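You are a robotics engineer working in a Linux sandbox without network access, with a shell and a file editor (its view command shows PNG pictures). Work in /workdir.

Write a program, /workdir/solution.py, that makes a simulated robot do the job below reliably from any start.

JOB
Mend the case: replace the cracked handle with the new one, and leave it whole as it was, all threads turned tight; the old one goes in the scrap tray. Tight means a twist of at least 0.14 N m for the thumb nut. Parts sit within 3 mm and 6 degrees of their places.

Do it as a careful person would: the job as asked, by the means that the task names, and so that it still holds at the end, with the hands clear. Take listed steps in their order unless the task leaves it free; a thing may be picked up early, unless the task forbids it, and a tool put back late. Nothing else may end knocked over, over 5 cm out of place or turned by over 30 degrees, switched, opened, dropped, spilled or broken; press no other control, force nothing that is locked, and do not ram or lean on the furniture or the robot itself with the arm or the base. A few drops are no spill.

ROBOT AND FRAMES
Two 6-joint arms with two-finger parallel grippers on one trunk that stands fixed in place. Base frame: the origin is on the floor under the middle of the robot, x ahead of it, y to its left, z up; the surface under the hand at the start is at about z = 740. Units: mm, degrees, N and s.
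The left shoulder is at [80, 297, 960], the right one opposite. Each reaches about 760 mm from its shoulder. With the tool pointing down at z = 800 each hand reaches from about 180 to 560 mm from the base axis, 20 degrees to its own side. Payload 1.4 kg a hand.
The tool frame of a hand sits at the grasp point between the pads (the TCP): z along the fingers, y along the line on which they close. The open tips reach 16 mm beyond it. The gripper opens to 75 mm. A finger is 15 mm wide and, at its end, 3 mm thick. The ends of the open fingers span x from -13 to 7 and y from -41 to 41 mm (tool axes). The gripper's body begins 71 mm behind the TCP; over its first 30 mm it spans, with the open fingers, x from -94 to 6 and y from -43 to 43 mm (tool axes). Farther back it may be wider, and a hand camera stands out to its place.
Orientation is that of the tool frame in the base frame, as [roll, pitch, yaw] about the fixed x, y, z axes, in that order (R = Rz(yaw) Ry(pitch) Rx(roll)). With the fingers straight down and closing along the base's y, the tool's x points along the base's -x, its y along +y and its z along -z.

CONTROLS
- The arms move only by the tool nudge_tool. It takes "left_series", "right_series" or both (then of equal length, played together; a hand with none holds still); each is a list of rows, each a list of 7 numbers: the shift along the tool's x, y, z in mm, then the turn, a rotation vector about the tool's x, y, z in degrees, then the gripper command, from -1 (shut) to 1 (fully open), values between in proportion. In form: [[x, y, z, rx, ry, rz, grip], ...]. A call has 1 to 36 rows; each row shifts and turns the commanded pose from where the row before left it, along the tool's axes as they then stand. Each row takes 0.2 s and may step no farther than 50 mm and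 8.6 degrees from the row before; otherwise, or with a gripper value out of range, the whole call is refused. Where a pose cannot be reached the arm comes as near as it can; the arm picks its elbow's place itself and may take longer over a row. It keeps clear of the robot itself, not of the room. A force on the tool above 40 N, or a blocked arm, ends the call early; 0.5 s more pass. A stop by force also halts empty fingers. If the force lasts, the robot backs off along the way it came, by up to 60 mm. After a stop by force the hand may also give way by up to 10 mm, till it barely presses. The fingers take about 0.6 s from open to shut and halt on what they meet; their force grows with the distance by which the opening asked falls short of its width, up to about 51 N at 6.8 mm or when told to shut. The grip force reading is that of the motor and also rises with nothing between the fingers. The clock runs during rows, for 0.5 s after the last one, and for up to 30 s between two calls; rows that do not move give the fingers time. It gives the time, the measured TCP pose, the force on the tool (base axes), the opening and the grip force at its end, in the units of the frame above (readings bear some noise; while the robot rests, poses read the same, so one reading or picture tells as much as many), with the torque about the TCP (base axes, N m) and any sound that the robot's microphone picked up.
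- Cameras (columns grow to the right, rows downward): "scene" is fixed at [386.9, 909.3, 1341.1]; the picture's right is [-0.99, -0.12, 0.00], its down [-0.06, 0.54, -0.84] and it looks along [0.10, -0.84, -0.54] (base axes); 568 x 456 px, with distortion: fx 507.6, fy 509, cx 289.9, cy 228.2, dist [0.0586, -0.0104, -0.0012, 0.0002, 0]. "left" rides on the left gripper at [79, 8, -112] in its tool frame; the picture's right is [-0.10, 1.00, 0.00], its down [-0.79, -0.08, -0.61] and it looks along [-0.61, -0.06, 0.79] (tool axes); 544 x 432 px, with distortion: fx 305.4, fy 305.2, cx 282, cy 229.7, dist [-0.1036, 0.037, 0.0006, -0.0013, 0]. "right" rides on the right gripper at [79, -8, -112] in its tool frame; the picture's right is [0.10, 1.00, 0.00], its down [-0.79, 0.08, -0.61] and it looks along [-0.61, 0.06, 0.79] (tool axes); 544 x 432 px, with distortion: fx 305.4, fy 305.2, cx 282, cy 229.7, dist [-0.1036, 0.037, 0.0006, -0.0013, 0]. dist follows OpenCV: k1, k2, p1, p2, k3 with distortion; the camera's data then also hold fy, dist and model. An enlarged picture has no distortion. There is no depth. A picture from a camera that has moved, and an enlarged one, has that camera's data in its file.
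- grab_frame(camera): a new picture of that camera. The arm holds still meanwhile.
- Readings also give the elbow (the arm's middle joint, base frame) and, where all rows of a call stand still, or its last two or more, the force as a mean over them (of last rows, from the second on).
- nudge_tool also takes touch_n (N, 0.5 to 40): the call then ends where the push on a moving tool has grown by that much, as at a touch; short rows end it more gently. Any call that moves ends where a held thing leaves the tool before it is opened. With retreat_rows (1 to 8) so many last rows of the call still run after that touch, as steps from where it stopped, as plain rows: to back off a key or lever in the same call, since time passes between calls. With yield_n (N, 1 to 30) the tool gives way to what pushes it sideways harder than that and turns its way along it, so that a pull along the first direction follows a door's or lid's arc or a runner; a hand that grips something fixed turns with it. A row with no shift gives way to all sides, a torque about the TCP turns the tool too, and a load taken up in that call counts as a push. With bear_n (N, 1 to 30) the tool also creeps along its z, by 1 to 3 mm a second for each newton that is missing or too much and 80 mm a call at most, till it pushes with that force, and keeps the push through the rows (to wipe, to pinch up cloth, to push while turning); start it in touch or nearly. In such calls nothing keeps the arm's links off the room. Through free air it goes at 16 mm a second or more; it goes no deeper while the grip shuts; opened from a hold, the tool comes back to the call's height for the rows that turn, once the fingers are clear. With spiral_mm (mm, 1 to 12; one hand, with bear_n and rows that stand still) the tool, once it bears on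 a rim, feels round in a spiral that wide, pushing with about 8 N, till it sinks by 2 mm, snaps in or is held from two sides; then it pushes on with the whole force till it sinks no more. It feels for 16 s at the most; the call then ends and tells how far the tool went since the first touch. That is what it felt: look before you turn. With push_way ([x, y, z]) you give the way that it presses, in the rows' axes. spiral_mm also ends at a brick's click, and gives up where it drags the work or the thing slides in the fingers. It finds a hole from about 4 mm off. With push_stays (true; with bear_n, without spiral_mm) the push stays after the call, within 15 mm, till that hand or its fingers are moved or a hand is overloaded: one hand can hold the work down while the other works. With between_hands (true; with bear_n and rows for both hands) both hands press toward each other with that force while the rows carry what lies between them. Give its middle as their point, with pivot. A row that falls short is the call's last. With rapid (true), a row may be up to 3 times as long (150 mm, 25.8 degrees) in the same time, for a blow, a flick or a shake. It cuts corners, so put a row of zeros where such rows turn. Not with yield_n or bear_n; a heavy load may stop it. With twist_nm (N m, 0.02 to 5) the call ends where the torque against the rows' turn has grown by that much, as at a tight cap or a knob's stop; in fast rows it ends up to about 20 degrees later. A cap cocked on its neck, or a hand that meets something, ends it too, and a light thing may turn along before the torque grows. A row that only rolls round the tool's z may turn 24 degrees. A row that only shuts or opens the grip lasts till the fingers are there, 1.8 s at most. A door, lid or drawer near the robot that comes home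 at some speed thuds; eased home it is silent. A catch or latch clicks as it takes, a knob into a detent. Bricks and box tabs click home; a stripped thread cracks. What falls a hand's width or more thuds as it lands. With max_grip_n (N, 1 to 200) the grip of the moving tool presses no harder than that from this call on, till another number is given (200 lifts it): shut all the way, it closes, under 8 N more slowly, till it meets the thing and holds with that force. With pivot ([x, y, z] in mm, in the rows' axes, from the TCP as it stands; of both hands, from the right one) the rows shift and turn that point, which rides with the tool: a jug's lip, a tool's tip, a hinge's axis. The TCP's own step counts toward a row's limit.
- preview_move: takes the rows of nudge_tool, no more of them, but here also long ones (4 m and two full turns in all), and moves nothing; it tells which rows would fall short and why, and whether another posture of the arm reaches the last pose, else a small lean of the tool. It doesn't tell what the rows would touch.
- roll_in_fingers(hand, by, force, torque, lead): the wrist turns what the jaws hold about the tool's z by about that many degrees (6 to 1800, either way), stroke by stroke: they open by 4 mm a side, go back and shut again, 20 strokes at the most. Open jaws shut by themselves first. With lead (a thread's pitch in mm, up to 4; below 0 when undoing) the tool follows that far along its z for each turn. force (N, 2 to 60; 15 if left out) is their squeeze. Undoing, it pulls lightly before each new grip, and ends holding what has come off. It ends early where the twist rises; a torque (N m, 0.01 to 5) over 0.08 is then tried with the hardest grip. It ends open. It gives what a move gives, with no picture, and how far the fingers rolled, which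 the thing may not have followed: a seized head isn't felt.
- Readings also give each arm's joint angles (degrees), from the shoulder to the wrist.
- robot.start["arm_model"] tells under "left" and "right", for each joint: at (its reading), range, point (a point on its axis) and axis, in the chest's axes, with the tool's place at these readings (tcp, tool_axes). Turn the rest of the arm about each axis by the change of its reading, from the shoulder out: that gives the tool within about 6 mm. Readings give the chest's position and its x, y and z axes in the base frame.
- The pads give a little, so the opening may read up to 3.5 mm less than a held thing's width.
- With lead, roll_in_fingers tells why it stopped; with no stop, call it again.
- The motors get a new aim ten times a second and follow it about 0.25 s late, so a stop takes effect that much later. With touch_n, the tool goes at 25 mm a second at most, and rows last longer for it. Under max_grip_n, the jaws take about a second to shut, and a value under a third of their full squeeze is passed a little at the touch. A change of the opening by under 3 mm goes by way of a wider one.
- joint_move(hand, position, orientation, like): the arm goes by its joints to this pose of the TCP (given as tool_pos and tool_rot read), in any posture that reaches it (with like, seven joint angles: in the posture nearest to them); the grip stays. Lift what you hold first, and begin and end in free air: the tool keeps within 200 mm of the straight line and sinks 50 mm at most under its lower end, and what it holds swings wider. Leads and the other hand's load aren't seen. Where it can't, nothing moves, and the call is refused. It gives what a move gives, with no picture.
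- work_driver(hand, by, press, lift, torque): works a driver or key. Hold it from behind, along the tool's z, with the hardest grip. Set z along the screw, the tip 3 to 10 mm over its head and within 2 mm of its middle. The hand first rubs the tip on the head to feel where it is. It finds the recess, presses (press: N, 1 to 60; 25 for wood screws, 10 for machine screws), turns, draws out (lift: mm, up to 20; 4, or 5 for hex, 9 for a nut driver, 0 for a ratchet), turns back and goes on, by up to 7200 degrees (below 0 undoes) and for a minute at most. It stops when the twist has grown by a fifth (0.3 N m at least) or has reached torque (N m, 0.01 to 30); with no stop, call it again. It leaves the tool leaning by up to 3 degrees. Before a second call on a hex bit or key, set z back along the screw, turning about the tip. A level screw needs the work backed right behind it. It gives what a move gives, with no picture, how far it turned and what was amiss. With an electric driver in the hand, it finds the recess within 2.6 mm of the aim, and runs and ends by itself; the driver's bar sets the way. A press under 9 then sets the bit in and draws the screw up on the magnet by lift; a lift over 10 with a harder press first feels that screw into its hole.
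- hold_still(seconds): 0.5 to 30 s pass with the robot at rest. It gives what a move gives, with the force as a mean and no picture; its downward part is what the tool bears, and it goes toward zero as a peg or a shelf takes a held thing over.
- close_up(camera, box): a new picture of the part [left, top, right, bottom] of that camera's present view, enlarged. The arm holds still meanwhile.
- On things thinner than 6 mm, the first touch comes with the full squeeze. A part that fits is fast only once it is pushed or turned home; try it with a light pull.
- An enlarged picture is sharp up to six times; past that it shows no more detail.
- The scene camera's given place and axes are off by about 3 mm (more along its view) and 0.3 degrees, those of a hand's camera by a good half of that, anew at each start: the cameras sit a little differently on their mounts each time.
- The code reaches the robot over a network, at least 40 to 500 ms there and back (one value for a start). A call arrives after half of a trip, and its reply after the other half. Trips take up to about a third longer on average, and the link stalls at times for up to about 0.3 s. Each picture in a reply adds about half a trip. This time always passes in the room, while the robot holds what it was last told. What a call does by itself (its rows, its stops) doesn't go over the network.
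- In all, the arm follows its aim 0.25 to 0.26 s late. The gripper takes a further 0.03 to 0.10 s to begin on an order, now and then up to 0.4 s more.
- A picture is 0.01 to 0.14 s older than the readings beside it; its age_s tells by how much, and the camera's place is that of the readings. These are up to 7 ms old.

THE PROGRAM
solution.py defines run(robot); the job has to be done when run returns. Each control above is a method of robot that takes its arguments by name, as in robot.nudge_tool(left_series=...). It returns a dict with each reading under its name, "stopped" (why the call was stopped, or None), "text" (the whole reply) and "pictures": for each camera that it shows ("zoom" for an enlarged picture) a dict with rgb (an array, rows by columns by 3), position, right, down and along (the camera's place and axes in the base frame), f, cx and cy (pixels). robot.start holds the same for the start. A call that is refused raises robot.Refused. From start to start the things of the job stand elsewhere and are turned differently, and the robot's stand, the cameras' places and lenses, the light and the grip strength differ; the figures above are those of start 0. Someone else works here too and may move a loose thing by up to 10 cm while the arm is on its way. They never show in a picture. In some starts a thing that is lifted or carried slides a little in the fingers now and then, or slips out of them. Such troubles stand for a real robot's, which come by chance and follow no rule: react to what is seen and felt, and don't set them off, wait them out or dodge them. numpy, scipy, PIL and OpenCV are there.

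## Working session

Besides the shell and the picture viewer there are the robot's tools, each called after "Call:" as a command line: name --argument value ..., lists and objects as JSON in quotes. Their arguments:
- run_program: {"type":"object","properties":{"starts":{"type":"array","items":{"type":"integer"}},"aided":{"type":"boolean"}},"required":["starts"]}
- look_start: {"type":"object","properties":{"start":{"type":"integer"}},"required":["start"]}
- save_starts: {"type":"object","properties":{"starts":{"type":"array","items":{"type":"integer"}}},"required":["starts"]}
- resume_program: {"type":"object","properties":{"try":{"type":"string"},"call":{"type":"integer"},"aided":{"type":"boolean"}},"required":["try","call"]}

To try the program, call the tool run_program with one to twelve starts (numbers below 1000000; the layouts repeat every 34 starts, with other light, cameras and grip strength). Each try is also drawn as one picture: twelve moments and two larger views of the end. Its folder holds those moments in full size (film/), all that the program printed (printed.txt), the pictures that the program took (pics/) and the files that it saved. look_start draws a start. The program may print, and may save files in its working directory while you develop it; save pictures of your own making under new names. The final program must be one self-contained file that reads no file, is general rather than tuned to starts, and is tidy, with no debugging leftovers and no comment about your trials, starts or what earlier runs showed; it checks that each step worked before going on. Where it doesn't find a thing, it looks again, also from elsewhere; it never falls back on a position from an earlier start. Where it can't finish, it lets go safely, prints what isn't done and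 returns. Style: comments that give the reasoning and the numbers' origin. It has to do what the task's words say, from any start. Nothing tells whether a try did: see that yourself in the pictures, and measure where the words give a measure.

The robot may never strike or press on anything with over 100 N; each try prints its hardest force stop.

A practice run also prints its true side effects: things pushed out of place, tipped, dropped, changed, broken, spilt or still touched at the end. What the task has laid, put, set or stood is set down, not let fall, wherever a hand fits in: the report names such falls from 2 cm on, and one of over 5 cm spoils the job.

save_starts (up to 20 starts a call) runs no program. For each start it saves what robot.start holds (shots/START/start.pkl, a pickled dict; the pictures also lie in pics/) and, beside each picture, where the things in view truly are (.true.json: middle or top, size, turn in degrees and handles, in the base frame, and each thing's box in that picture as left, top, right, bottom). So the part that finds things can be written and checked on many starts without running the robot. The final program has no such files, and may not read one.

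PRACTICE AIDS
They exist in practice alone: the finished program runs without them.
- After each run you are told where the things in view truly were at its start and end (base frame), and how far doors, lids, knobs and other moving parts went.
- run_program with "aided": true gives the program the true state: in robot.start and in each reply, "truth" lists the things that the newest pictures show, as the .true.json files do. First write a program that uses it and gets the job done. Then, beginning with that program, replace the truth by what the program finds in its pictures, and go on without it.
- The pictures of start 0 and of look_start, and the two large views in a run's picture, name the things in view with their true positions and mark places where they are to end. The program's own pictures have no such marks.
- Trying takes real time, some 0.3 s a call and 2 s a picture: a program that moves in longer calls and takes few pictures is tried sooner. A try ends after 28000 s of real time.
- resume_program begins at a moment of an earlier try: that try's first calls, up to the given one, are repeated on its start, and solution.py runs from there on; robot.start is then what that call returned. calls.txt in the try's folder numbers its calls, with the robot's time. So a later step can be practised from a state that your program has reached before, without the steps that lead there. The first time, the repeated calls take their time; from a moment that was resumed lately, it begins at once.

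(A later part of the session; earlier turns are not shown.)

View /workdir/v/a.png

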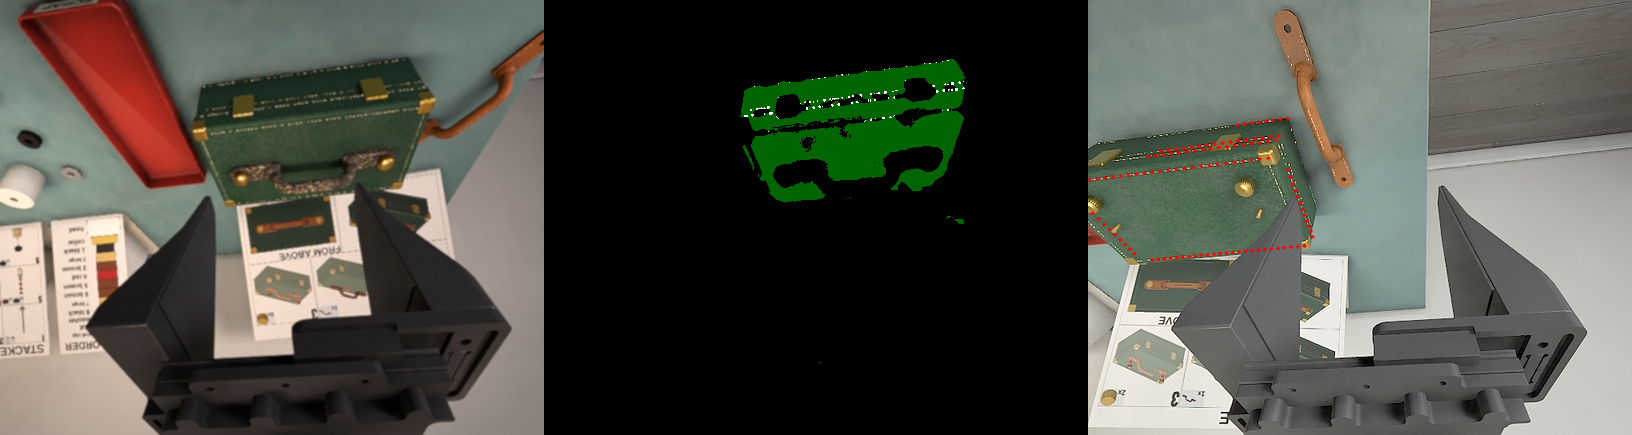

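```bash
cd /workdir && wc -l src/*.py && cat src/a_base.py src/b_view.py
```

```text
  145 src/a_base.py
  325 src/b_view.py
   96 src/c_hand.py
  189 src/d_hand.py
   96 src/e_job.py
  352 src/f_nut.py
  282 src/g_handle.py
   57 src/h_run.py
   51 src/z_dev.py
 1593 total
from functools import reduce
from itertools import takewhile
from types import SimpleNamespace

import cv2
import numpy as np
from scipy.spatial.transform import Rotation

HANDS = ("left", "right")
SIDE = {"left": 1, "right": -1}          # sign of y on each hand's own side
TABLE_Z = 740.0
LID_Z = 838.8
STITCH_X, STITCH_Y = 70.8, 135.8
WALL_X, WALL_Y = 78.8, 143.8
WALL_SEAMS = (-25.6, -37.4, -89.8)
STUD_Y = 100.0
OPEN = 75.0
FOOT = 7.2
STUD_TOP = 13.0
LID_TOP = 0.8
TRAY_FLOOR, TRAY_RIM = 4.0, 30.0
BAR_Z, BAR_RADIUS = 40.0, 7.3
DOWN = np.diag([-1.0, 1.0, -1.0])        # fingers down, camera on the robot's side


def rot(rotvec_deg):
    return cv2.Rodrigues(np.radians(np.asarray(rotvec_deg, float)))[0]


def rotvec(R):
    return Rotation.from_matrix(R).as_rotvec(degrees=True)


def frame(p=(0, 0, 0), R=None):
    T = np.eye(4)
    T[:3, 3] = p
    if R is not None:
        T[:3, :3] = R
    return T


def inv(T):
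    return frame(-T[:3, :3].T @ T[:3, 3], T[:3, :3].T)


def apply(T, points):
    return np.asarray(points, float) @ T[:3, :3].T + T[:3, 3]


def displaced(T, d):
    """T shifted by d[:3] and turned by d[3:] about its own origin (outer axes)."""
    return frame(T[:3, 3] + d[:3], rot(d[3:]) @ T[:3, :3])


def shifted(T, vector):
    return frame(T[:3, 3] + vector, T[:3, :3])


def raised(T, mm):
    return shifted(T, [0, 0, mm])


def difference(A, B):
    """The d for which displaced(B, d) is A."""
    return np.r_[A[:3, 3] - B[:3, 3], rotvec(A[:3, :3] @ B[:3, :3].T)]


def yawed(deg):
    return rot([0, 0, deg])


def heading(T):
    return np.degrees(np.arctan2(T[1, 0], T[0, 0]))


def apart(A, B):
    return np.linalg.norm(A[:3, 3] - B[:3, 3])


def unit(v):
    return v / np.linalg.norm(v, axis=-1, keepdims=True)


class Arm:
    """Kinematics of one arm from robot.start, with a model of its errors."""
    JOINTS = [0, 1, 3, 4, 5, 6]           # the third of the seven readings is a dummy
    ERROR_SD = np.r_[0.7, 0.7, 0.9, 2.0, 2.5, 3.5, 0.4, 0.4, 0.8, 2, 2, 2, 0.3, 0.3, 1.5, 1.5, 1.5, 0.4, 0.4]

    def __init__(self, start, hand):
        model, chest = start["arm_model"][hand], np.array(start["chest position"])
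        self.at = np.array(model["at"])[self.JOINTS]
        self.axes = unit(np.array(model["axis"])[self.JOINTS])
        self.points = np.array(model["point"])[self.JOINTS] + chest
        self.limits = np.array(model["range"], float)[self.JOINTS]
        self.tool = frame(np.array(model["tcp"]) + chest,
                          Rotation.from_matrix(np.array(model["tool_axes"]).T).as_matrix())

    def forward(self, q):
        """Tool pose, and each joint's axis and point, at the joint angles q."""
        T, axes, points = np.eye(4), np.empty((6, 3)), np.empty((6, 3))
        for i, (axis, point) in enumerate(zip(self.axes, self.points)):
            axes[i], points[i] = T[:3, :3] @ axis, apply(T, point)
            R = rot(axis * (q[i] - self.at[i]))
            T = T @ frame(point - R @ point, R)
        return T @ self.tool, axes, points

    def guess(self, T):
        """Rough joint angles for a pose with the fingers more or less down."""
        x, y = T[:2, 3] - self.points[0, :2]
        swing, heading = np.degrees([np.arctan2(y, x), np.arctan2(-T[0, 1], T[1, 1])])
        sense = np.sign(self.axes[0, 2])      # the arms are mirror images
        return np.array([sense * swing, 35, 85, 55, 90, sense * ((swing - heading + 180) % 360 - 180)])

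    def inverse(self, T, q):
        """Joint angles for T near q, and their margin (below 0 where T is out of reach)."""
        weight = np.r_[1, 1, 1, 3.5, 3.5, 3.5]       # 1 degree moves the wrist by 3.5 mm
        q = np.array(q, float)
        for _ in range(30):
            now, axes, points = self.forward(q)
            miss = difference(T, now) * weight
            if np.linalg.norm(miss) < 0.05:
                return q, self.margin(q)
            J = np.vstack([np.radians(np.cross(axes, now[:3, 3] - points)).T, axes.T]) * weight[:, None]
            step = np.linalg.solve(J.T @ J + 0.005 * np.eye(6), J.T @ miss)
            q += step * min(1.0, 20 / np.abs(step).max())
            q[2] = max(q[2], 16.0)
        return q, min(self.margin(q), -np.linalg.norm(miss))

    def margin(self, q):
        """Degrees left to the joints' ends, or mm left to the full stretch, whichever is less.

        Upper arm and forearm, 516 mm in all, are in line at an elbow angle of 14 degrees.
        In the last 3 degrees and 5 mm the arm no longer keeps to its command.
        """
        stretch = 516 * (1 - np.cos(np.radians(q[2] - 14) / 2))
        return min((q - self.limits[:, 0]).min() - 3, (self.limits[:, 1] - q).min() - 3, stretch - 5)

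    def true_pose(self, read, q, e):
        """Where the tool truly is when it reads `read`, given the error parameters e."""
        ideal, _, points = self.forward(q)
        lever = np.linalg.norm((points[4] - points[1:4])[:, :2], axis=1) / 300
        offsets = e[:6] + np.r_[0, e[6:9] * lever, 0, 0]
        T = read @ inv(ideal) @ self.forward(q + offsets)[0]
        stand = frame(points[0] + e[9:12], rot([e[12], e[13], 0])) @ frame(-points[0])
        return stand @ T @ frame(e[14:17], rot([e[17], e[18], 0]))


# ---------------------------------------------------------------- pictures

class View:
    """An undistorted picture with the pose of its camera (x right, y down, z along)."""

    def __init__(self, picture, pose):
        self.rgb = np.asarray(picture["rgb"], np.float32)
        self.f, self.centre = picture["f"], np.array([picture["cx"], picture["cy"]])
        self.pose = pose

    def project(self, points, pose=None):
        local = apply(inv(self.pose if pose is None else pose), points)
        return local[..., :2] / np.maximum(local[..., 2:], 1.0) * self.f + self.centre

    def inside(self, pixels, border=4):
        size = np.array(self.rgb.shape[1::-1])
        return ((pixels > border) & (pixels < size - 1 - border)).all(-1)

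    def sample(self, pixels, image=None, border=cv2.BORDER_REPLICATE):
        image = self.rgb if image is None else image
        flat = pixels.reshape(len(pixels), -1, 2).astype(np.float32)
        values = cv2.remap(image, flat, None, cv2.INTER_LINEAR, borderMode=border)
        return values.reshape(pixels.shape[:-1] + image.shape[2:])

    def on_level(self, pixels, z):
        """The points at height z that the pixels show."""
        flat = (np.asarray(pixels, float) - self.centre) / self.f
        rays = np.concatenate([flat, np.ones_like(flat[..., :1])], -1) @ self.pose[:3, :3].T
        return self.pose[:3, 3] + rays * (z - self.pose[2, 3]) / np.minimum(rays[..., 2:], -1e-3)


def camera_pose(picture):
    axes = np.array([picture["right"], picture["down"], picture["along"]]).T
    return frame(picture["position"], Rotation.from_matrix(axes).as_matrix())


# Colours are told by ratios, with room for each camera's cast and gain.
def green(rgb):
    return (rgb[..., 1] > 1.08 * rgb[..., 0]) & (rgb[..., 1] > rgb[..., 2])


def darkness(rgb):
    return -np.log(rgb.mean(-1) + 15)


def segments(corners, spacing):
    """Cut a polyline into pieces about `spacing` long: their middles and half vectors."""
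    middles, halves = [], []
    for a, b in zip(np.array(corners[:-1], float), np.array(corners[1:], float)):
        count = max(round(np.linalg.norm(b - a) / spacing), 1)
        middles += [a + (b - a) * (i + 0.5) / count for i in range(count)]
        halves += [(b - a) / count / 2] * count
    return np.array(middles), np.array(halves)


def step_edge(level, least):
    """In each row of `level`, where it falls most steeply, and whether by `least` or more."""
    fall = (level[:, :-12] + level[:, 3:-9] - level[:, 9:-3] - level[:, 12:]) / 2
    rows, peak = np.arange(len(level)), fall.argmax(1)
    near = level[rows[:, None], peak[:, None] + np.arange(13)]
    slope = np.clip(near[:, :-1] - near[:, 1:], 1e-6, None) ** 2
    return peak + slope @ np.arange(0.5, 12) / slope.sum(1), fall[rows, peak] > least


class Seams:
    """The case's stitched seams: pale thread on green leather, in the lid's frame."""

    def __init__(self):
        seams = []
        for s in (1, -1):
            seams.append(([s * STITCH_X, -124, 0], [s * STITCH_X, 124, 0], [0, 0, 1]))
            seams.append(([-59, s * STITCH_Y, 0], [59, s * STITCH_Y, 0], [0, 0, 1]))
            for z in WALL_SEAMS:
                seams.append(([s * WALL_X, -130, z], [s * WALL_X, 130, z], [s, 0, 0]))
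                seams.append(([-65, s * WALL_Y, z], [65, s * WALL_Y, z], [0, s, 0]))
        # Pieces of 10 mm bridge the gaps between the stitches.
        pieces = [segments(seam[:2], 10) for seam in seams]
        self.points, self.halves = (np.vstack(part) for part in zip(*pieces))
        self.normals = np.vstack([[seam[2]] * len(piece[0]) for seam, piece in zip(seams, pieces)])
        self.lid = self.points[self.normals[:, 2] > 0]

    def outline(self, eye, reach):
        seen = (unit(eye - self.points) * self.normals).sum(1) > 0.3
        if reach > 5:                         # the walls' seams lie close enough to be mixed up
            seen &= self.normals[:, 2] > 0
        return self.points[seen], self.halves[seen], np.cross(self.halves, self.normals)[seen]

    def candidates(self, view, around, span):
        """Where the lid's rectangle of seams may lie, from the thread seen in the picture."""
        ground = cv2.medianBlur(view.rgb.astype(np.uint8), 7).astype(np.float32)
        leather = (ground[..., 1] > 1.2 * ground[..., 0]) & (ground[..., 1] > 1.08 * ground[..., 2])
        thread = leather & (view.rgb[..., 0] - ground[..., 0] > 0.4 * (ground[..., 0] + 20))
        image = np.minimum(cv2.GaussianBlur(thread.astype(np.float32), (0, 0), 2.5), 0.1)
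        return search(view, image, self.lid, np.ones(len(self.lid)), around, span, np.arange(-30, 31, 3), 5)

    def bare(self, view, camera):
        """How many pieces of the lid's seams, seen from this camera, would lie on plain leather."""
        pixels = view.project(self.lid, camera)
        steps = np.arange(-5.0, 6)
        patch = view.sample(pixels[:, None] + np.stack(np.meshgrid(steps, steps), -1).reshape(-1, 2))
        red = patch[..., 0]                   # the thread is far redder than the leather
        plain = green(patch).all(1) & (red.max(1) - np.median(red, 1) < 0.3 * (np.median(red, 1) + 20))
        return (plain & view.inside(pixels)).sum()

    def locate(self, profile):
        before, middle, after = profile[:, :-12], profile[:, 6:-6], profile[:, 12:]
        ground = np.maximum(before[..., 0], after[..., 0])
        ridge = (middle[..., 0] - ground) / (ground + 20) * (green(before) & green(after))
        rows, peak = np.arange(len(profile)), ridge.argmax(1)
        near = profile[rows[:, None], peak[:, None] + np.arange(3, 10), 0] - ground[rows, peak, None]
        near = np.clip(near, 1e-6, None)
        return peak + near @ np.arange(3, 10) / near.sum(1), ridge[rows, peak] > 0.25


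class Fingers:
    """The outline of the open fingers' ends, in the tool's frame."""
    # Measured on pictures of the gripper: x, y outward from the pad, z.
    PAD = [(7, 0, 16), (-4.6, 0, 16), (-11.1, 0, 9), (-18.6, 0, 0), (-28.1, 0, -15)]
    BACK = [(6.8, 2.6, 13), (6.8, 6.1, -7)]

    def __init__(self):
        self.parts = []
        for s in (1, -1):
            for line, outward in ((self.PAD, [-1, -1, 1]), (self.BACK, [0, 1, 0])):
                points, halves = segments((np.array(line) + [0, OPEN / 2, 0]) * [1, s, 1], 2.5)
                self.parts.append((points, halves, np.tile(np.array(outward) * [1, s, 1], (len(points), 1))))

    def outline(self, eye, reach):
        return [np.vstack(part) for part in zip(*self.parts)]

    def locate(self, profile):
        return step_edge(darkness(profile), 0.25)


class Solids:
    """A thing made of convex parts (their corners), known by its colour against all else."""

    def __init__(self, parts, level, least, spacing):
        self.parts, self.level, self.least, self.spacing = parts, level, least, spacing

    def outline(self, eye, reach):
        along = unit(np.vstack(self.parts).mean(0) - eye)
        axes = np.linalg.svd(along[None])[2][1:]

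        def flat(points):
            return ((points - eye) @ axes.T / ((points - eye) @ along)[:, None] * 1000).astype(np.float32)

        rims = [part[cv2.convexHull(flat(part), returnPoints=False)[:, 0]] for part in self.parts]
        result = []
        for rim in rims:
            points, halves = segments(np.vstack([rim, rim[:1]]), self.spacing)
            # Pieces seen end on give no direction; those in front of another part, no edge.
            clear = np.linalg.norm(np.cross(halves, unit(points - eye)), axis=1) > 0.12 * self.spacing
            for other in rims:
                if other is not rim:
                    contour = flat(other)
                    clear &= np.array([cv2.pointPolygonTest(contour, p.tolist(), True) < -2 for p in flat(points)])
            result.append((points[clear], halves[clear], points[clear] - rim.mean(0)))
        return [np.vstack(part) for part in zip(*result)]

    def locate(self, profile):
        return step_edge(self.level(profile), self.least)


def ring(radius, z, count=24):
    angles = np.linspace(0, 2 * np.pi, count, endpoint=False)
    return np.stack([radius * np.cos(angles), radius * np.sin(angles), np.full(count, z)], 1)


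def brassiness(rgb):
    r, g, b = np.moveaxis(np.log(rgb + 6), -1, 0)
    return np.clip(np.minimum(r - b, 1.5 * (g - b)), 0, 0.9)


NUT_PROFILE = [(10.13, 0), (10.13, 10.3), (8.3, 12), (5, 13.4), (1, 14)]      # radius over the knurls, height
NUT = Solids([np.vstack([ring(r, z, 48) for r, z in NUT_PROFILE])], brassiness, 0.25, 2)


def brownness(rgb):
    """Either handle is redder than the teal table, the green lid and, by less, the floor."""
    return np.clip(np.log((rgb[..., 0] + 6) / (rgb[..., 1] + 6)), -0.4, 0.5)


def handle_parts():
    """A handle's feet and the pieces of its arch; x runs along it, z up from its underside."""
    sole = [(102 + x, y) for x, y, _ in ring(14, 0) if x > -1] + [(43, 11), (43, -11), (46, 14), (46, -14)]
    feet = [np.array([(s * x, y, z) for x, y in sole for z in (0.5, FOOT - 0.5)]) for s in (1, -1)]
    half = np.array([(52, 0, FOOT), (51, 0, 20), (46, 0, 31), (38, 0, 37.5), (27, 0, BAR_Z)])
    spine = np.vstack([half, half[::-1] * [-1, 1, 1]])
    hoops = [point + ring(BAR_RADIUS, 0, 16)[:, :2] @ [[0, 1, 0], np.cross([0, 1, 0], way)]
             for point, way in zip(spine, unit(np.gradient(spine, axis=0)))]
    return feet + [np.vstack(pair) for pair in zip(hoops, hoops[1:])]


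HANDLE = Solids(handle_parts(), brownness, 0.2, 5)


def redness(rgb):
    return np.clip(np.log((rgb[..., 0] + 6) / (rgb[..., 1] + 6)), 0, 1)


TRAY = Solids([np.vstack([ring(10, TRAY_RIM - 1, 12) + [130 * i, 47.5 * k, 0] for i in (1, -1) for k in (1, -1)]
                         + [[(136 * i, 53 * k, 0) for i in (1, -1) for k in (1, -1)]])], redness, 0.35, 10)


def drabness(rgb):
    """The cracked handle's red is 1.0 to 1.2 times its green; the tray's is more, the table's less."""
    return -np.minimum(np.abs(np.log((rgb[..., 0] + 6) / (rgb[..., 1] + 6)) - 0.12), 0.5)


CRACKED_HANDLE = Solids(HANDLE.parts, drabness, 0.2, 5)


def match(view, model, camera, reach):
    """Look up to `reach` pixels across the model's outline for where the picture shows it."""
    points, halves, outward = model.outline(camera[:3, 3], reach)
    pixels = view.project(points, camera)
    seen = view.inside(pixels)
    points, halves, outward, pixels = points[seen], halves[seen], outward[seen], pixels[seen]
    if len(points) == 0:
        return points, pixels, pixels
    run = view.project(points[:, None] + halves[:, None] * np.linspace(-1, 1, 15)[:, None], camera)
    across = unit(run[:, -1] - run[:, 0])[:, ::-1] * [-1, 1]
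    across *= np.sign(((view.project(points + 0.1 * outward, camera) - pixels) * across).sum(1))[:, None]
    steps = np.arange(-reach - 3, reach + 3.01, 0.5)
    index, good = model.locate(view.sample(run[:, :, None] + across[:, None, None] * steps[:, None]).mean(1))
    return points[good], (pixels + across * (steps[0] + 0.5 * index)[:, None])[good], across[good]


def fit(views, model, cameras, covariance, reaches, start=None, noise=0.4):
    """Fit parameters d, whose prior is 0 with this covariance, to the model's outline.

    cameras(d) gives each view's camera in the model's frame; `noise` is in pixels.
    Returns d, its covariance and the model's points that were found in their places.
    """
    information = np.linalg.inv(covariance)
    d = np.zeros(len(covariance)) if start is None else np.array(start, float)
    for reach in reaches:
        found = [match(view, model, camera, reach) for view, camera in zip(views, cameras(d))]

        def misses(change):
            return np.concatenate([((view.project(points, camera) - pixels) * across).sum(1)
                                   for view, camera, (points, pixels, across) in zip(views, cameras(change), found)])

        J = np.stack([misses(d + 0.01 * step) - misses(d) for step in np.eye(len(d))], 1) / 0.01
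        for scale in np.geomspace(max(reach / 2, noise), 0.7 * noise, 6):
            miss = misses(d)                  # outliers are weighted out ever more firmly
            weight = 1 / (1 + (miss / scale) ** 2) ** 2 / max(scale, noise) ** 2
            H = J.T @ (J * weight[:, None]) + information
            d = d - np.linalg.solve(H, J.T @ (weight * miss) + information @ d)
    return d, np.linalg.inv(H), np.vstack([points for points, _, _ in found])[np.abs(misses(d)) < 1.2 * noise]


def search(view, image, points, weights, around, span, turns, count=3):
    """Slide and turn weighted model points over a feature image; the best places (frames)."""
    shifts = np.arange(-span, span + 1, 4.0)
    grid = np.stack(np.meshgrid(shifts, shifts, [0.0], indexing="ij"), -1).reshape(-1, 3) + around[:3, 3]
    scores = np.stack([
        view.sample(view.project(grid[:, None] + points @ (yawed(turn) @ around[:3, :3]).T),
                    image, cv2.BORDER_CONSTANT) @ weights for turn in turns], 1)
    places = []
    for _ in range(count):
        where, turn = np.unravel_index(scores.argmax(), scores.shape)
        places.append(frame(grid[where], yawed(turns[turn]) @ around[:3, :3]))
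        scores[np.linalg.norm(grid - grid[where], axis=1) < 15] = -np.inf
    return places


def find_on_table(view, model, mask, inner, outer, around, span):
    """The best fit of a model standing on the table: its frame and the share of its outline found.

    The search wants the points `inner` on the colour mask, and the points `outer` off it.
    """
    image = cv2.GaussianBlur(mask.astype(np.float32), (0, 0), 1.5)
    weights = np.r_[np.full(len(inner), 1 / len(inner)), np.full(len(outer), -1 / len(outer))]
    places = search(view, image, np.vstack([inner, outer]), weights, around, span, np.arange(-90, 90, 6))
    place, share = max((refit_on_table(view, model, place, 8) for place in places), key=lambda result: result[1])
    # Cut off by the picture's edge, a long thing could lie anywhere along its length.
    whole = view.inside(view.project(apply(place, np.vstack(model.parts)))).all()
    return place, share if whole else min(share, 0.4)


def refit_on_table(view, model, place, mm):
    def moved(d):
        return displaced(place, np.r_[d[:2], 0, 0, 0, d[2]])

    reach = np.clip(2 * mm * view.f / apart(place, view.pose), 8, 40)
    d, _, found = fit([view], model, lambda d: [inv(moved(d)) @ view.pose], np.diag([mm, mm, mm / 2]) ** 2.0,
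                      (reach, reach / 2, 4, 3), noise=1.3)
    return moved(d), len(found) / len(model.outline((inv(moved(d)) @ view.pose)[:3, 3], 3)[0])


def find_tray(view, around):
    r, g, b = np.moveaxis(view.rgb, -1, 0)
    inner = np.array([(x, y, 20) for x in range(-125, 126, 50) for y in (-40, 0, 40)])
    outer = segments([(155, 72, 20), (-155, 72, 20), (-155, -72, 20), (155, -72, 20), (155, 72, 20)], 50)[0]
    return find_on_table(view, TRAY, (r > 1.6 * g) & (g < 1.35 * b), inner, outer, around, 160)


def find_handle(view, model, mask, around):
    inner = np.array([(x, 0, BAR_Z if abs(x) < 45 else FOOT) for x in (-110, -90, -75, -36, -18, 0, 18, 36, 75, 90, 110)])
    outer = np.array([(x, y, 0) for x in (-100, -75, 75, 100) for y in (-24, 24)] + [(-128, 0, 0), (128, 0, 0)])
    return find_on_table(view, model, mask, inner, outer, around, 200)


def find_new_handle(view, around):
    r, g, b = np.moveaxis(view.rgb, -1, 0)
    return find_handle(view, HANDLE, (r > 1.35 * g) & (g > 1.2 * b), around)


def find_old_handle(view, around):
    r, g, b = np.moveaxis(cv2.GaussianBlur(view.rgb, (0, 0), 1.2), -1, 0)
    grain = darkness(view.rgb) - cv2.GaussianBlur(darkness(view.rgb), (0, 0), 1.5)
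    mottled = cv2.GaussianBlur(grain ** 2, (0, 0), 2) > 0.06 ** 2      # unlike the fingers, which have its hue
    drab = (r > 0.96 * g) & (r < 1.35 * g) & (g > 1.07 * b) & (g < 1.45 * b) & (g < 170)
    return find_handle(view, CRACKED_HANDLE, drab & mottled, around)


def brass_spots(view, around):
    """Places on the level of `around` where a nut may stand, the likeliest first."""
    image = cv2.GaussianBlur(((brassiness(view.rgb) > 0.5) & (brownness(view.rgb) < 0.45)).astype(np.float32), (0, 0), 2)
    points, weights = np.vstack([ring(6, 12, 8), ring(20, 7, 16)]), np.r_[np.full(8, 2.0), np.full(16, -1.0)]
    return search(view, image, points, weights, around, 140, [0], 4)
```

```bash
cd /workdir && cat src/c_hand.py src/d_hand.py src/e_job.py
```

```text
# ---------------------------------------------------------------- where the hands are

class Tracker:
    """Kalman filter for the case's place (x, y, yaw) and both arms' error parameters.

    The arms' readings are off by millimetres and degrees, but every picture of the
    case's seams tells where the camera truly is.  All that follows is relative to the
    case, so an error common to the case and both arms does no harm.
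    """
    PLAY_SD = np.r_[0.7, 0.7, 0.7, 0.25, 0.25, 0.25]     # what the error model leaves over
    SEAMS = Seams()

    def __init__(self, start):
        self.arms = {hand: Arm(start, hand) for hand in HANDS}
        n = len(Arm.ERROR_SD)
        self.part = {"left": slice(3, 3 + n), "right": slice(3 + n, 3 + 2 * n)}
        self.x = np.r_[450.0, 50, 0, np.zeros(2 * n)]     # the middle of the workspace
        self.P = np.diag(np.r_[0, 0, 0, Arm.ERROR_SD, Arm.ERROR_SD] ** 2)
        self.play = {hand: np.zeros(6) for hand in HANDS}
        self.found = False

    def case(self, x=None):
        x = self.x if x is None else x
        return frame([x[0], x[1], LID_Z], yawed(x[2]))

    def loosen(self, mm, degrees):
        self.P[:3, :3] += np.diag([mm ** 2, mm ** 2, degrees ** 2])

    def tool(self, hand, read, q):
        return displaced(self.arms[hand].true_pose(read, q, self.x[self.part[hand]]), self.play[hand])

    def expect(self, hand, play):
        """The camera's expected pose in the case's frame, its Jacobian and its covariance."""
        read, q, part = hand.read, hand.q, self.part[hand.name]

        def camera(x, offset):
            return inv(self.case(x)) @ displaced(hand.arm.true_pose(read, q, x[part]), offset) @ hand.mount

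        still, steps = np.zeros(6), 0.01 * np.eye(len(self.x))
        prior, J = camera(self.x, still), np.zeros((6, len(self.x)))
        for i in np.r_[0:3, part]:
            J[:, i] = difference(camera(self.x + steps[i], still), prior) / 0.01
        G = np.stack([difference(camera(self.x, 0.01 * step), prior) / 0.01 for step in np.eye(6)], 1)
        return prior, J, J @ self.P @ J.T + G * (play * self.PLAY_SD) ** 2 @ G.T

    def measure(self, hand, view, slack, play, reaches, place=None):
        """What a picture would teach if the case had been shifted by about `slack` mm.

        The fit starts from the expected place of the case or from the one given.  The
        result counts the pieces of seam found (0 for an unsound fit) and holds the new state.
        """
        x, P = self.x, self.P
        self.x, self.P = x.copy(), P.copy()
        self.loosen(slack, slack / 4)
        if slack > 20:
            self.x[:3] = *place[:2, 3], rotvec(place[:3, :3])[2]
        prior, J, S = self.expect(hand, play)
        start = None if place is None else difference(inv(place) @ view.pose, prior)
        d, after, found = fit([view], self.SEAMS, lambda d: [displaced(prior, d)], S, reaches, start)
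        gain = self.P @ J.T @ np.linalg.inv(S)
        state = self.x + gain @ d, self.P - gain @ (S - after) @ gain.T
        self.x, self.P = x, P
        camera, lid = displaced(prior, d), found[found[:, 2] == 0]
        # Handle and fingers hide some of the seams, but bare leather in their place is a wrong fit.
        bare = self.SEAMS.bare(view, camera)
        sound = len(lid) >= max(8, 3 * bare) and d @ np.linalg.solve(S, d) < 40
        # One seam can confirm an old place; a new one takes seams that run both ways.
        long_ones = (np.abs(lid[:, 0]) == STITCH_X).sum()
        both_ways = min(long_ones, len(lid) - long_ones) >= 3
        sound &= both_ways or (slack == 0 and place is None)
        return SimpleNamespace(count=(len(found) - bare) * sound, bare=bare, both_ways=both_ways, camera=camera, state=state)

    def update(self, hand, view, touching, search):
        """Learn from a picture, by the mildest assumption that fits; how many ways the seams seen ran."""
        play, fits = 5 if touching else 1, []          # an arm that pushes or pulls bends unread
        if hand.ready:
            fits = [self.measure(hand, view, slack, max(play, 1 + slack / 2), reaches) for slack, reaches in
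                    ((0, (8, 4, 2)), (0, (20, 8, 4, 2)), (3, (20, 8, 4, 2)), (8, (45, 20, 8, 4, 2)))]
        in_view = view.inside(view.project(apply(self.case(), self.SEAMS.lid))).sum()
        if not any(f.count > 0.4 * in_view and f.both_ways for f in fits) and (in_view >= 20 or search):
            anew = [self.measure(hand, view, slack, play, (12, 6, 3, 2), place)
                    for place in self.SEAMS.candidates(view, self.case(), 160) for slack in (0, 60)[not self.found:]]
            fits += [f for f in anew if f.count >= 30]
        best = fits and reduce(lambda a, b: b if b.count > 1.1 * a.count + 1 else a, fits)
        if not best or not best.count:
            trace("   seams NONE", [int(f.bare) for f in fits])
            return 0
        self.x, self.P = best.state
        view.pose = self.case() @ best.camera
        modelled = hand.arm.true_pose(hand.read, hand.q, self.x[self.part[hand.name]])
        self.play[hand.name] = difference(view.pose @ inv(hand.mount), modelled)
        self.found = True
        trace("   seams", best.count, best.both_ways, [int(f.count) for f in fits], best.bare, self.x[:3], self.play[hand.name])
        return 1 + best.both_ways


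class Trouble(Exception):
    """A step could not be done; the text says which."""


class Lost(Trouble):
    """A thing is not where it was expected, and has to be looked for."""


class Hand:
    """One arm, moved in true coordinates as the tracker knows them."""

    def __init__(self, bench, name):
        self.bench, self.tracker, self.name, self.side = bench, bench.tracker, name, SIDE[name]
        self.arm = self.tracker.arms[name]
        self.opening = OPEN
        self.refresh()
        self.aim = self.read                  # the commanded pose, as the arm would read it ...
        self.trim = np.zeros(6)               # ... after this has been added against sag and friction
        self.mount = self.stated_mount = inv(self.read) @ camera_pose(bench.readings["pictures"][name])
        self.lens = {key: bench.readings["pictures"][name][key] for key in ("f", "cx", "cy")}
        self.stopped = ""                     # why the last move ended early
        self.calibrated = self.ready = False  # has it seen its own fingers, and the case?

    def reading(self, what):
        return self.bench.readings[f"{self.name}_{what}"]

    def refresh(self):
        turn = Rotation.from_euler("xyz", self.reading("tool_rot"), degrees=True)
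        self.read = frame(self.reading("tool_pos"), turn.as_matrix())

    @property
    def q(self):
        return np.array(self.reading("joint angles"))[Arm.JOINTS]

    @property
    def pose(self):
        return self.tracker.tool(self.name, self.read, self.q)

    @property
    def gap(self):
        return self.reading("finger_gap")

    def to_read(self, target):
        """What the arm has to read for the tool to be truly at target, and its margin there."""
        read, q = displaced(target, difference(self.read, self.pose)), self.arm.guess(target)
        for _ in range(3):
            q, margin = self.arm.inverse(read, q)
            if margin < -30:
                break
            read = displaced(read, difference(target, self.tracker.tool(self.name, read, q)))
        return read, margin

    def margin(self, *targets):
        return min(self.to_read(target)[1] for target in targets)

    def within_reach(self, target):
        """The target, drawn back toward the shoulder if the arm does not reach it."""
        inward = unit(np.r_[self.arm.points[0, :2] - target[:2, 3], 0])
        for back in range(0, 200, 10):
            near = shifted(target, inward * back)
            if self.margin(near) > 2:
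                break
        return near

    def row(self, step=np.zeros(6)):
        return [*map(float, step), 2 * self.opening / OPEN - 1]

    def reachable(self, read):
        """The pose, tipped away from the shoulder just enough for the arm not to be overstretched."""
        x, y = unit(read[:2, 3] - self.arm.points[0, :2])
        for tilt in np.arange(0, 30, 0.5):
            tipped = displaced(read, np.r_[0, 0, 0, tilt * y, -tilt * x, 0])
            command = displaced(tipped, self.trim)
            q, margin = self.arm.inverse(command, self.arm.guess(command))
            if margin > 0 or q[2] > 50:       # with the elbow well bent, the stretch is not the limit
                if tilt: trace("   TIPPED", tilt)
                return tipped
        return read

    def rows(self, reads, mm, degrees):
        """Rows that lead the command through these poses in steps of at most this size."""
        rows, now = [], self.aim
        for goal in map(self.reachable, reads):
            d = difference(goal, now)
            count = int(max(np.linalg.norm(d[:3]) / mm, np.linalg.norm(d[3:]) / degrees)) + 1
            for _ in range(count):
                rows.append(self.row((d.reshape(2, 3) / count @ now[:3, :3]).ravel()))
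                now = displaced(now, d / count)
        return rows

    def play(self, rows, **options):
        """Run rows; True if all of them ran."""
        for first in range(0, len(rows), 36):
            reply = self.bench.call("nudge_tool", **{f"{self.name}_series": rows[first:first + 36]}, **options)
            self.stopped = reply["stopped"] or ""
            if self.stopped or "out of reach" in reply["text"]:
                self.aim, self.trim = self.read, np.zeros(6)      # the command starts anew from here
                return False
            for row in rows[first:first + 36]:
                self.aim = self.aim @ frame(row[:3], rot(row[3:6]))
        return True

    def move(self, *targets, mm=30, degrees=8, **options):
        return self.play(self.rows([self.to_read(target)[0] for target in targets], mm, degrees), **options)

    def retrim(self):
        """After a move through free air: allow for half of what the arm rests off its aim."""
        half = 0.5 * difference(self.aim, self.read)
        self.aim, self.trim = displaced(self.aim, -half), self.trim + half

    def fly(self, *targets, **options):
        self.move(*targets, **options)
        self.retrim()

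    def glide(self, *targets, mm=12, degrees=8, **options):
        """A short move that allows for how far the arm now hangs off its command."""
        offset = np.r_[difference(self.aim, self.read)[:3], 0, 0, 0]
        return self.play(self.rows([displaced(self.to_read(T)[0], offset) for T in targets], mm, degrees), **options)

    def travel(self, target):
        """A long move high over the table, by way of the joints so that the wrist turns the open way."""
        read = self.to_read(target)[0]
        q = self.arm.inverse(read, self.arm.guess(read))[0]
        count = int(np.abs(q - self.q).max() / 25) + 1
        reads = [self.arm.forward(self.q + (q - self.q) * k / count)[0] for k in range(1, count)]
        for between in reads:
            between[2, 3] = max(between[2, 3], min(self.read[2, 3], read[2, 3]))
        if not self.play(self.rows(reads + [read], 40, 8)):
            self.move(target)
        self.retrim()

    def land(self, target, mm=(1.2, 1.2, 1.2), tries=6):
        """Nudge the tool, against the joints' friction, till it rests at the target."""
        for _ in range(tries):
            miss = difference(target, self.pose)
            if (np.abs(miss[:3]) < mm).all():
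                return True
            if np.linalg.norm(self.aim[:3, 3] - self.read[:3, 3]) > 12:
                break                         # friction holds it back by less: it has met something
            self.play(self.rows([displaced(self.aim, 0.7 * miss)], 10, 4) + [self.row()])
        return False

    def shift(self, vector, mm=10, **options):
        return self.play(self.rows([shifted(self.aim, vector)], mm, 4), **options)

    def lower(self, most):
        """Go down by steps till the hand stays behind its command: what it holds then stands."""
        for _ in range(int(most / 7) + 1):
            self.shift([0, 0, -7], mm=4)
            if self.read[2, 3] - self.aim[2, 3] > 9:      # friction alone holds it back by less
                break

    def grip(self, opening, **options):
        self.opening = opening
        self.play([self.row()], **options)
        return self.gap

    def picture(self, box=(0, 0, 544, 432)):
        picture = self.bench.call("close_up", camera=self.name, box=[int(v) for v in box])["pictures"]["zoom"]
        # The arm settles by a few mm after a move; the picture's data hold the newest reading.
        self.read = camera_pose(picture) @ inv(self.stated_mount)
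        return View(picture, self.pose @ self.mount)

    def zoom(self, centre, radius):
        """An enlarged picture of a ball in the room."""
        x, y, z = apply(inv(self.pose @ self.mount), centre)
        lens = self.lens
        half = np.clip(lens["f"] * radius / z, 46, 215)       # pictures stay sharp up to six times
        u = np.clip(lens["cx"] + lens["f"] * x / z, 1.25 * half, 544 - 1.25 * half)
        v = np.clip(lens["cy"] + lens["f"] * y / z, half, 432 - half)
        return self.picture((u - 1.25 * half, v - half, u + 1.25 * half, v + half))

    def calibrate(self):
        """Find the camera's place on the gripper, up to 4 mm off, from the open fingers' outline."""
        view = self.picture((150, 130, 410, 338))
        d, _, found = fit([view], Fingers(), lambda d: [displaced(self.mount, np.r_[d, 0, 0, 0])],
                          np.eye(3) * 6, (20, 8, 3), noise=0.8)
        if min((found[:, 1] > 0).sum(), (found[:, 1] < 0).sum()) < 14:
            return False
        self.mount = displaced(self.mount, np.r_[d, 0, 0, 0])
        return True

    def look(self, touching=False, search=False):
        """Take a picture and learn from the case's seams; its .seams tells in how many directions they ran."""
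        view = self.picture()
        view.seams = self.tracker.update(self, view, touching, search)
        return view


# ---------------------------------------------------------------- the workbench

def leaning(yaw, tilt):
    """Fingers down, facing `yaw`, then tipped forward about the line on which they close."""
    return yawed(yaw) @ rot([0, -tilt, 0]) @ DOWN


class Bench:
    """The robot with its two hands, and the case as they see it."""

    def __init__(self, robot):
        self.robot, self.readings = robot, dict(robot.start)
        self.tracker = Tracker(robot.start)
        self.left, self.right = Hand(self, "left"), Hand(self, "right")

    def call(self, control, **arguments):
        reply = getattr(self.robot, control)(**arguments)
        self.readings.update(reply)
        for hand in (self.left, self.right):
            if f"{hand.name}_tool_pos" in reply:
                hand.refresh()
        return reply

    def on_case(self, x, y, z):
        return self.tracker.case() @ frame([x, y, z])

    def other(self, hand):
        return self.right if hand is self.left else self.left

    def rise(self, hand):
        """Straight up, till the fingertips are well above a handle on the lid."""
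        pose = hand.pose
        lack = LID_Z + 85 - pose[2, 3]
        if lack > 5:
            hand.fly(raised(pose, min(20, lack)), hand.within_reach(raised(pose, lack)))

    def park(self, hand):
        """Take a hand to its own side, clear of the other one."""
        rest = frame([260, 300 * hand.side, 1000], DOWN)
        if apart(hand.pose, rest) > 30:
            self.rise(hand)
            hand.travel(rest)

    def go(self, hand, target):
        """Bring a hand to a pose above everything on the table, with the other one out of the way."""
        self.park(self.other(hand))
        self.rise(hand)
        hand.travel(hand.within_reach(target))

    def survey(self, hand):
        """Let a hand find the case and its own fingers, from as many places as it takes."""
        hand.opening = hand.opening and OPEN
        for x, y, z, tilt in ((335, 70, 1050, 20), (380, 0, 1020, 15), (350, 200, 1050, 20), (270, 50, 1030, 10)):
            self.go(hand, frame([x, y * hand.side, z], leaning(0, tilt)))
            hand.calibrated = hand.calibrated or hand.calibrate()
            if hand.calibrated and hand.look(search=True).seams == 2:
                hand.ready = True
                return
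        raise Trouble(f"the {hand.name} hand's camera did not find the case")

    def prepare(self, hand):
        if not hand.ready:
            self.survey(hand)

    def seek(self, hand, finder, around, looks=6):
        """Find a thing that stands on the level of `around`, from one place after another; or None."""
        self.prepare(hand)
        hand.opening = hand.opening and OPEN
        aside = [(0, 0), (-90, 0), (70, 0), (0, 110), (0, -110), (-150, 0)][:looks]
        guess, level = around, around[2, 3]
        back = 110 - 0.8 * (level - TABLE_Z)
        while aside or guess is not around:
            # From here the point shows in the upper half of the picture, clear of the fingers.
            point = guess[:2, 3] if guess is not around else around[:2, 3] + aside.pop(0)
            x, y = point - hand.arm.points[0, :2]
            yaw = np.degrees(np.arctan2(y, x)) / 2
            self.go(hand, frame([*point, 1020], yawed(yaw)) @ frame([-min(back, x - 130), 0, 0], leaning(0, 5)))
            place, share = finder(hand.look(), frame([*point, level]))
            trace(">> seek", finder.__name__, place[:3, 3], heading(place), share)
            if share > 0.5:
                return place
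            guess = place if share > 0.25 and guess is around else around
        return None

    def withdraw(self):
        """Set down whatever is held, let go and take both hands away."""
        for hand in (self.left, self.right):
            if hand.opening == 0:
                if hand.gap > 5:
                    hand.lower(hand.pose[2, 3] - TABLE_Z)
                hand.grip(40)
            self.rise(hand)
        self.park(self.left)
        self.park(self.right)
```

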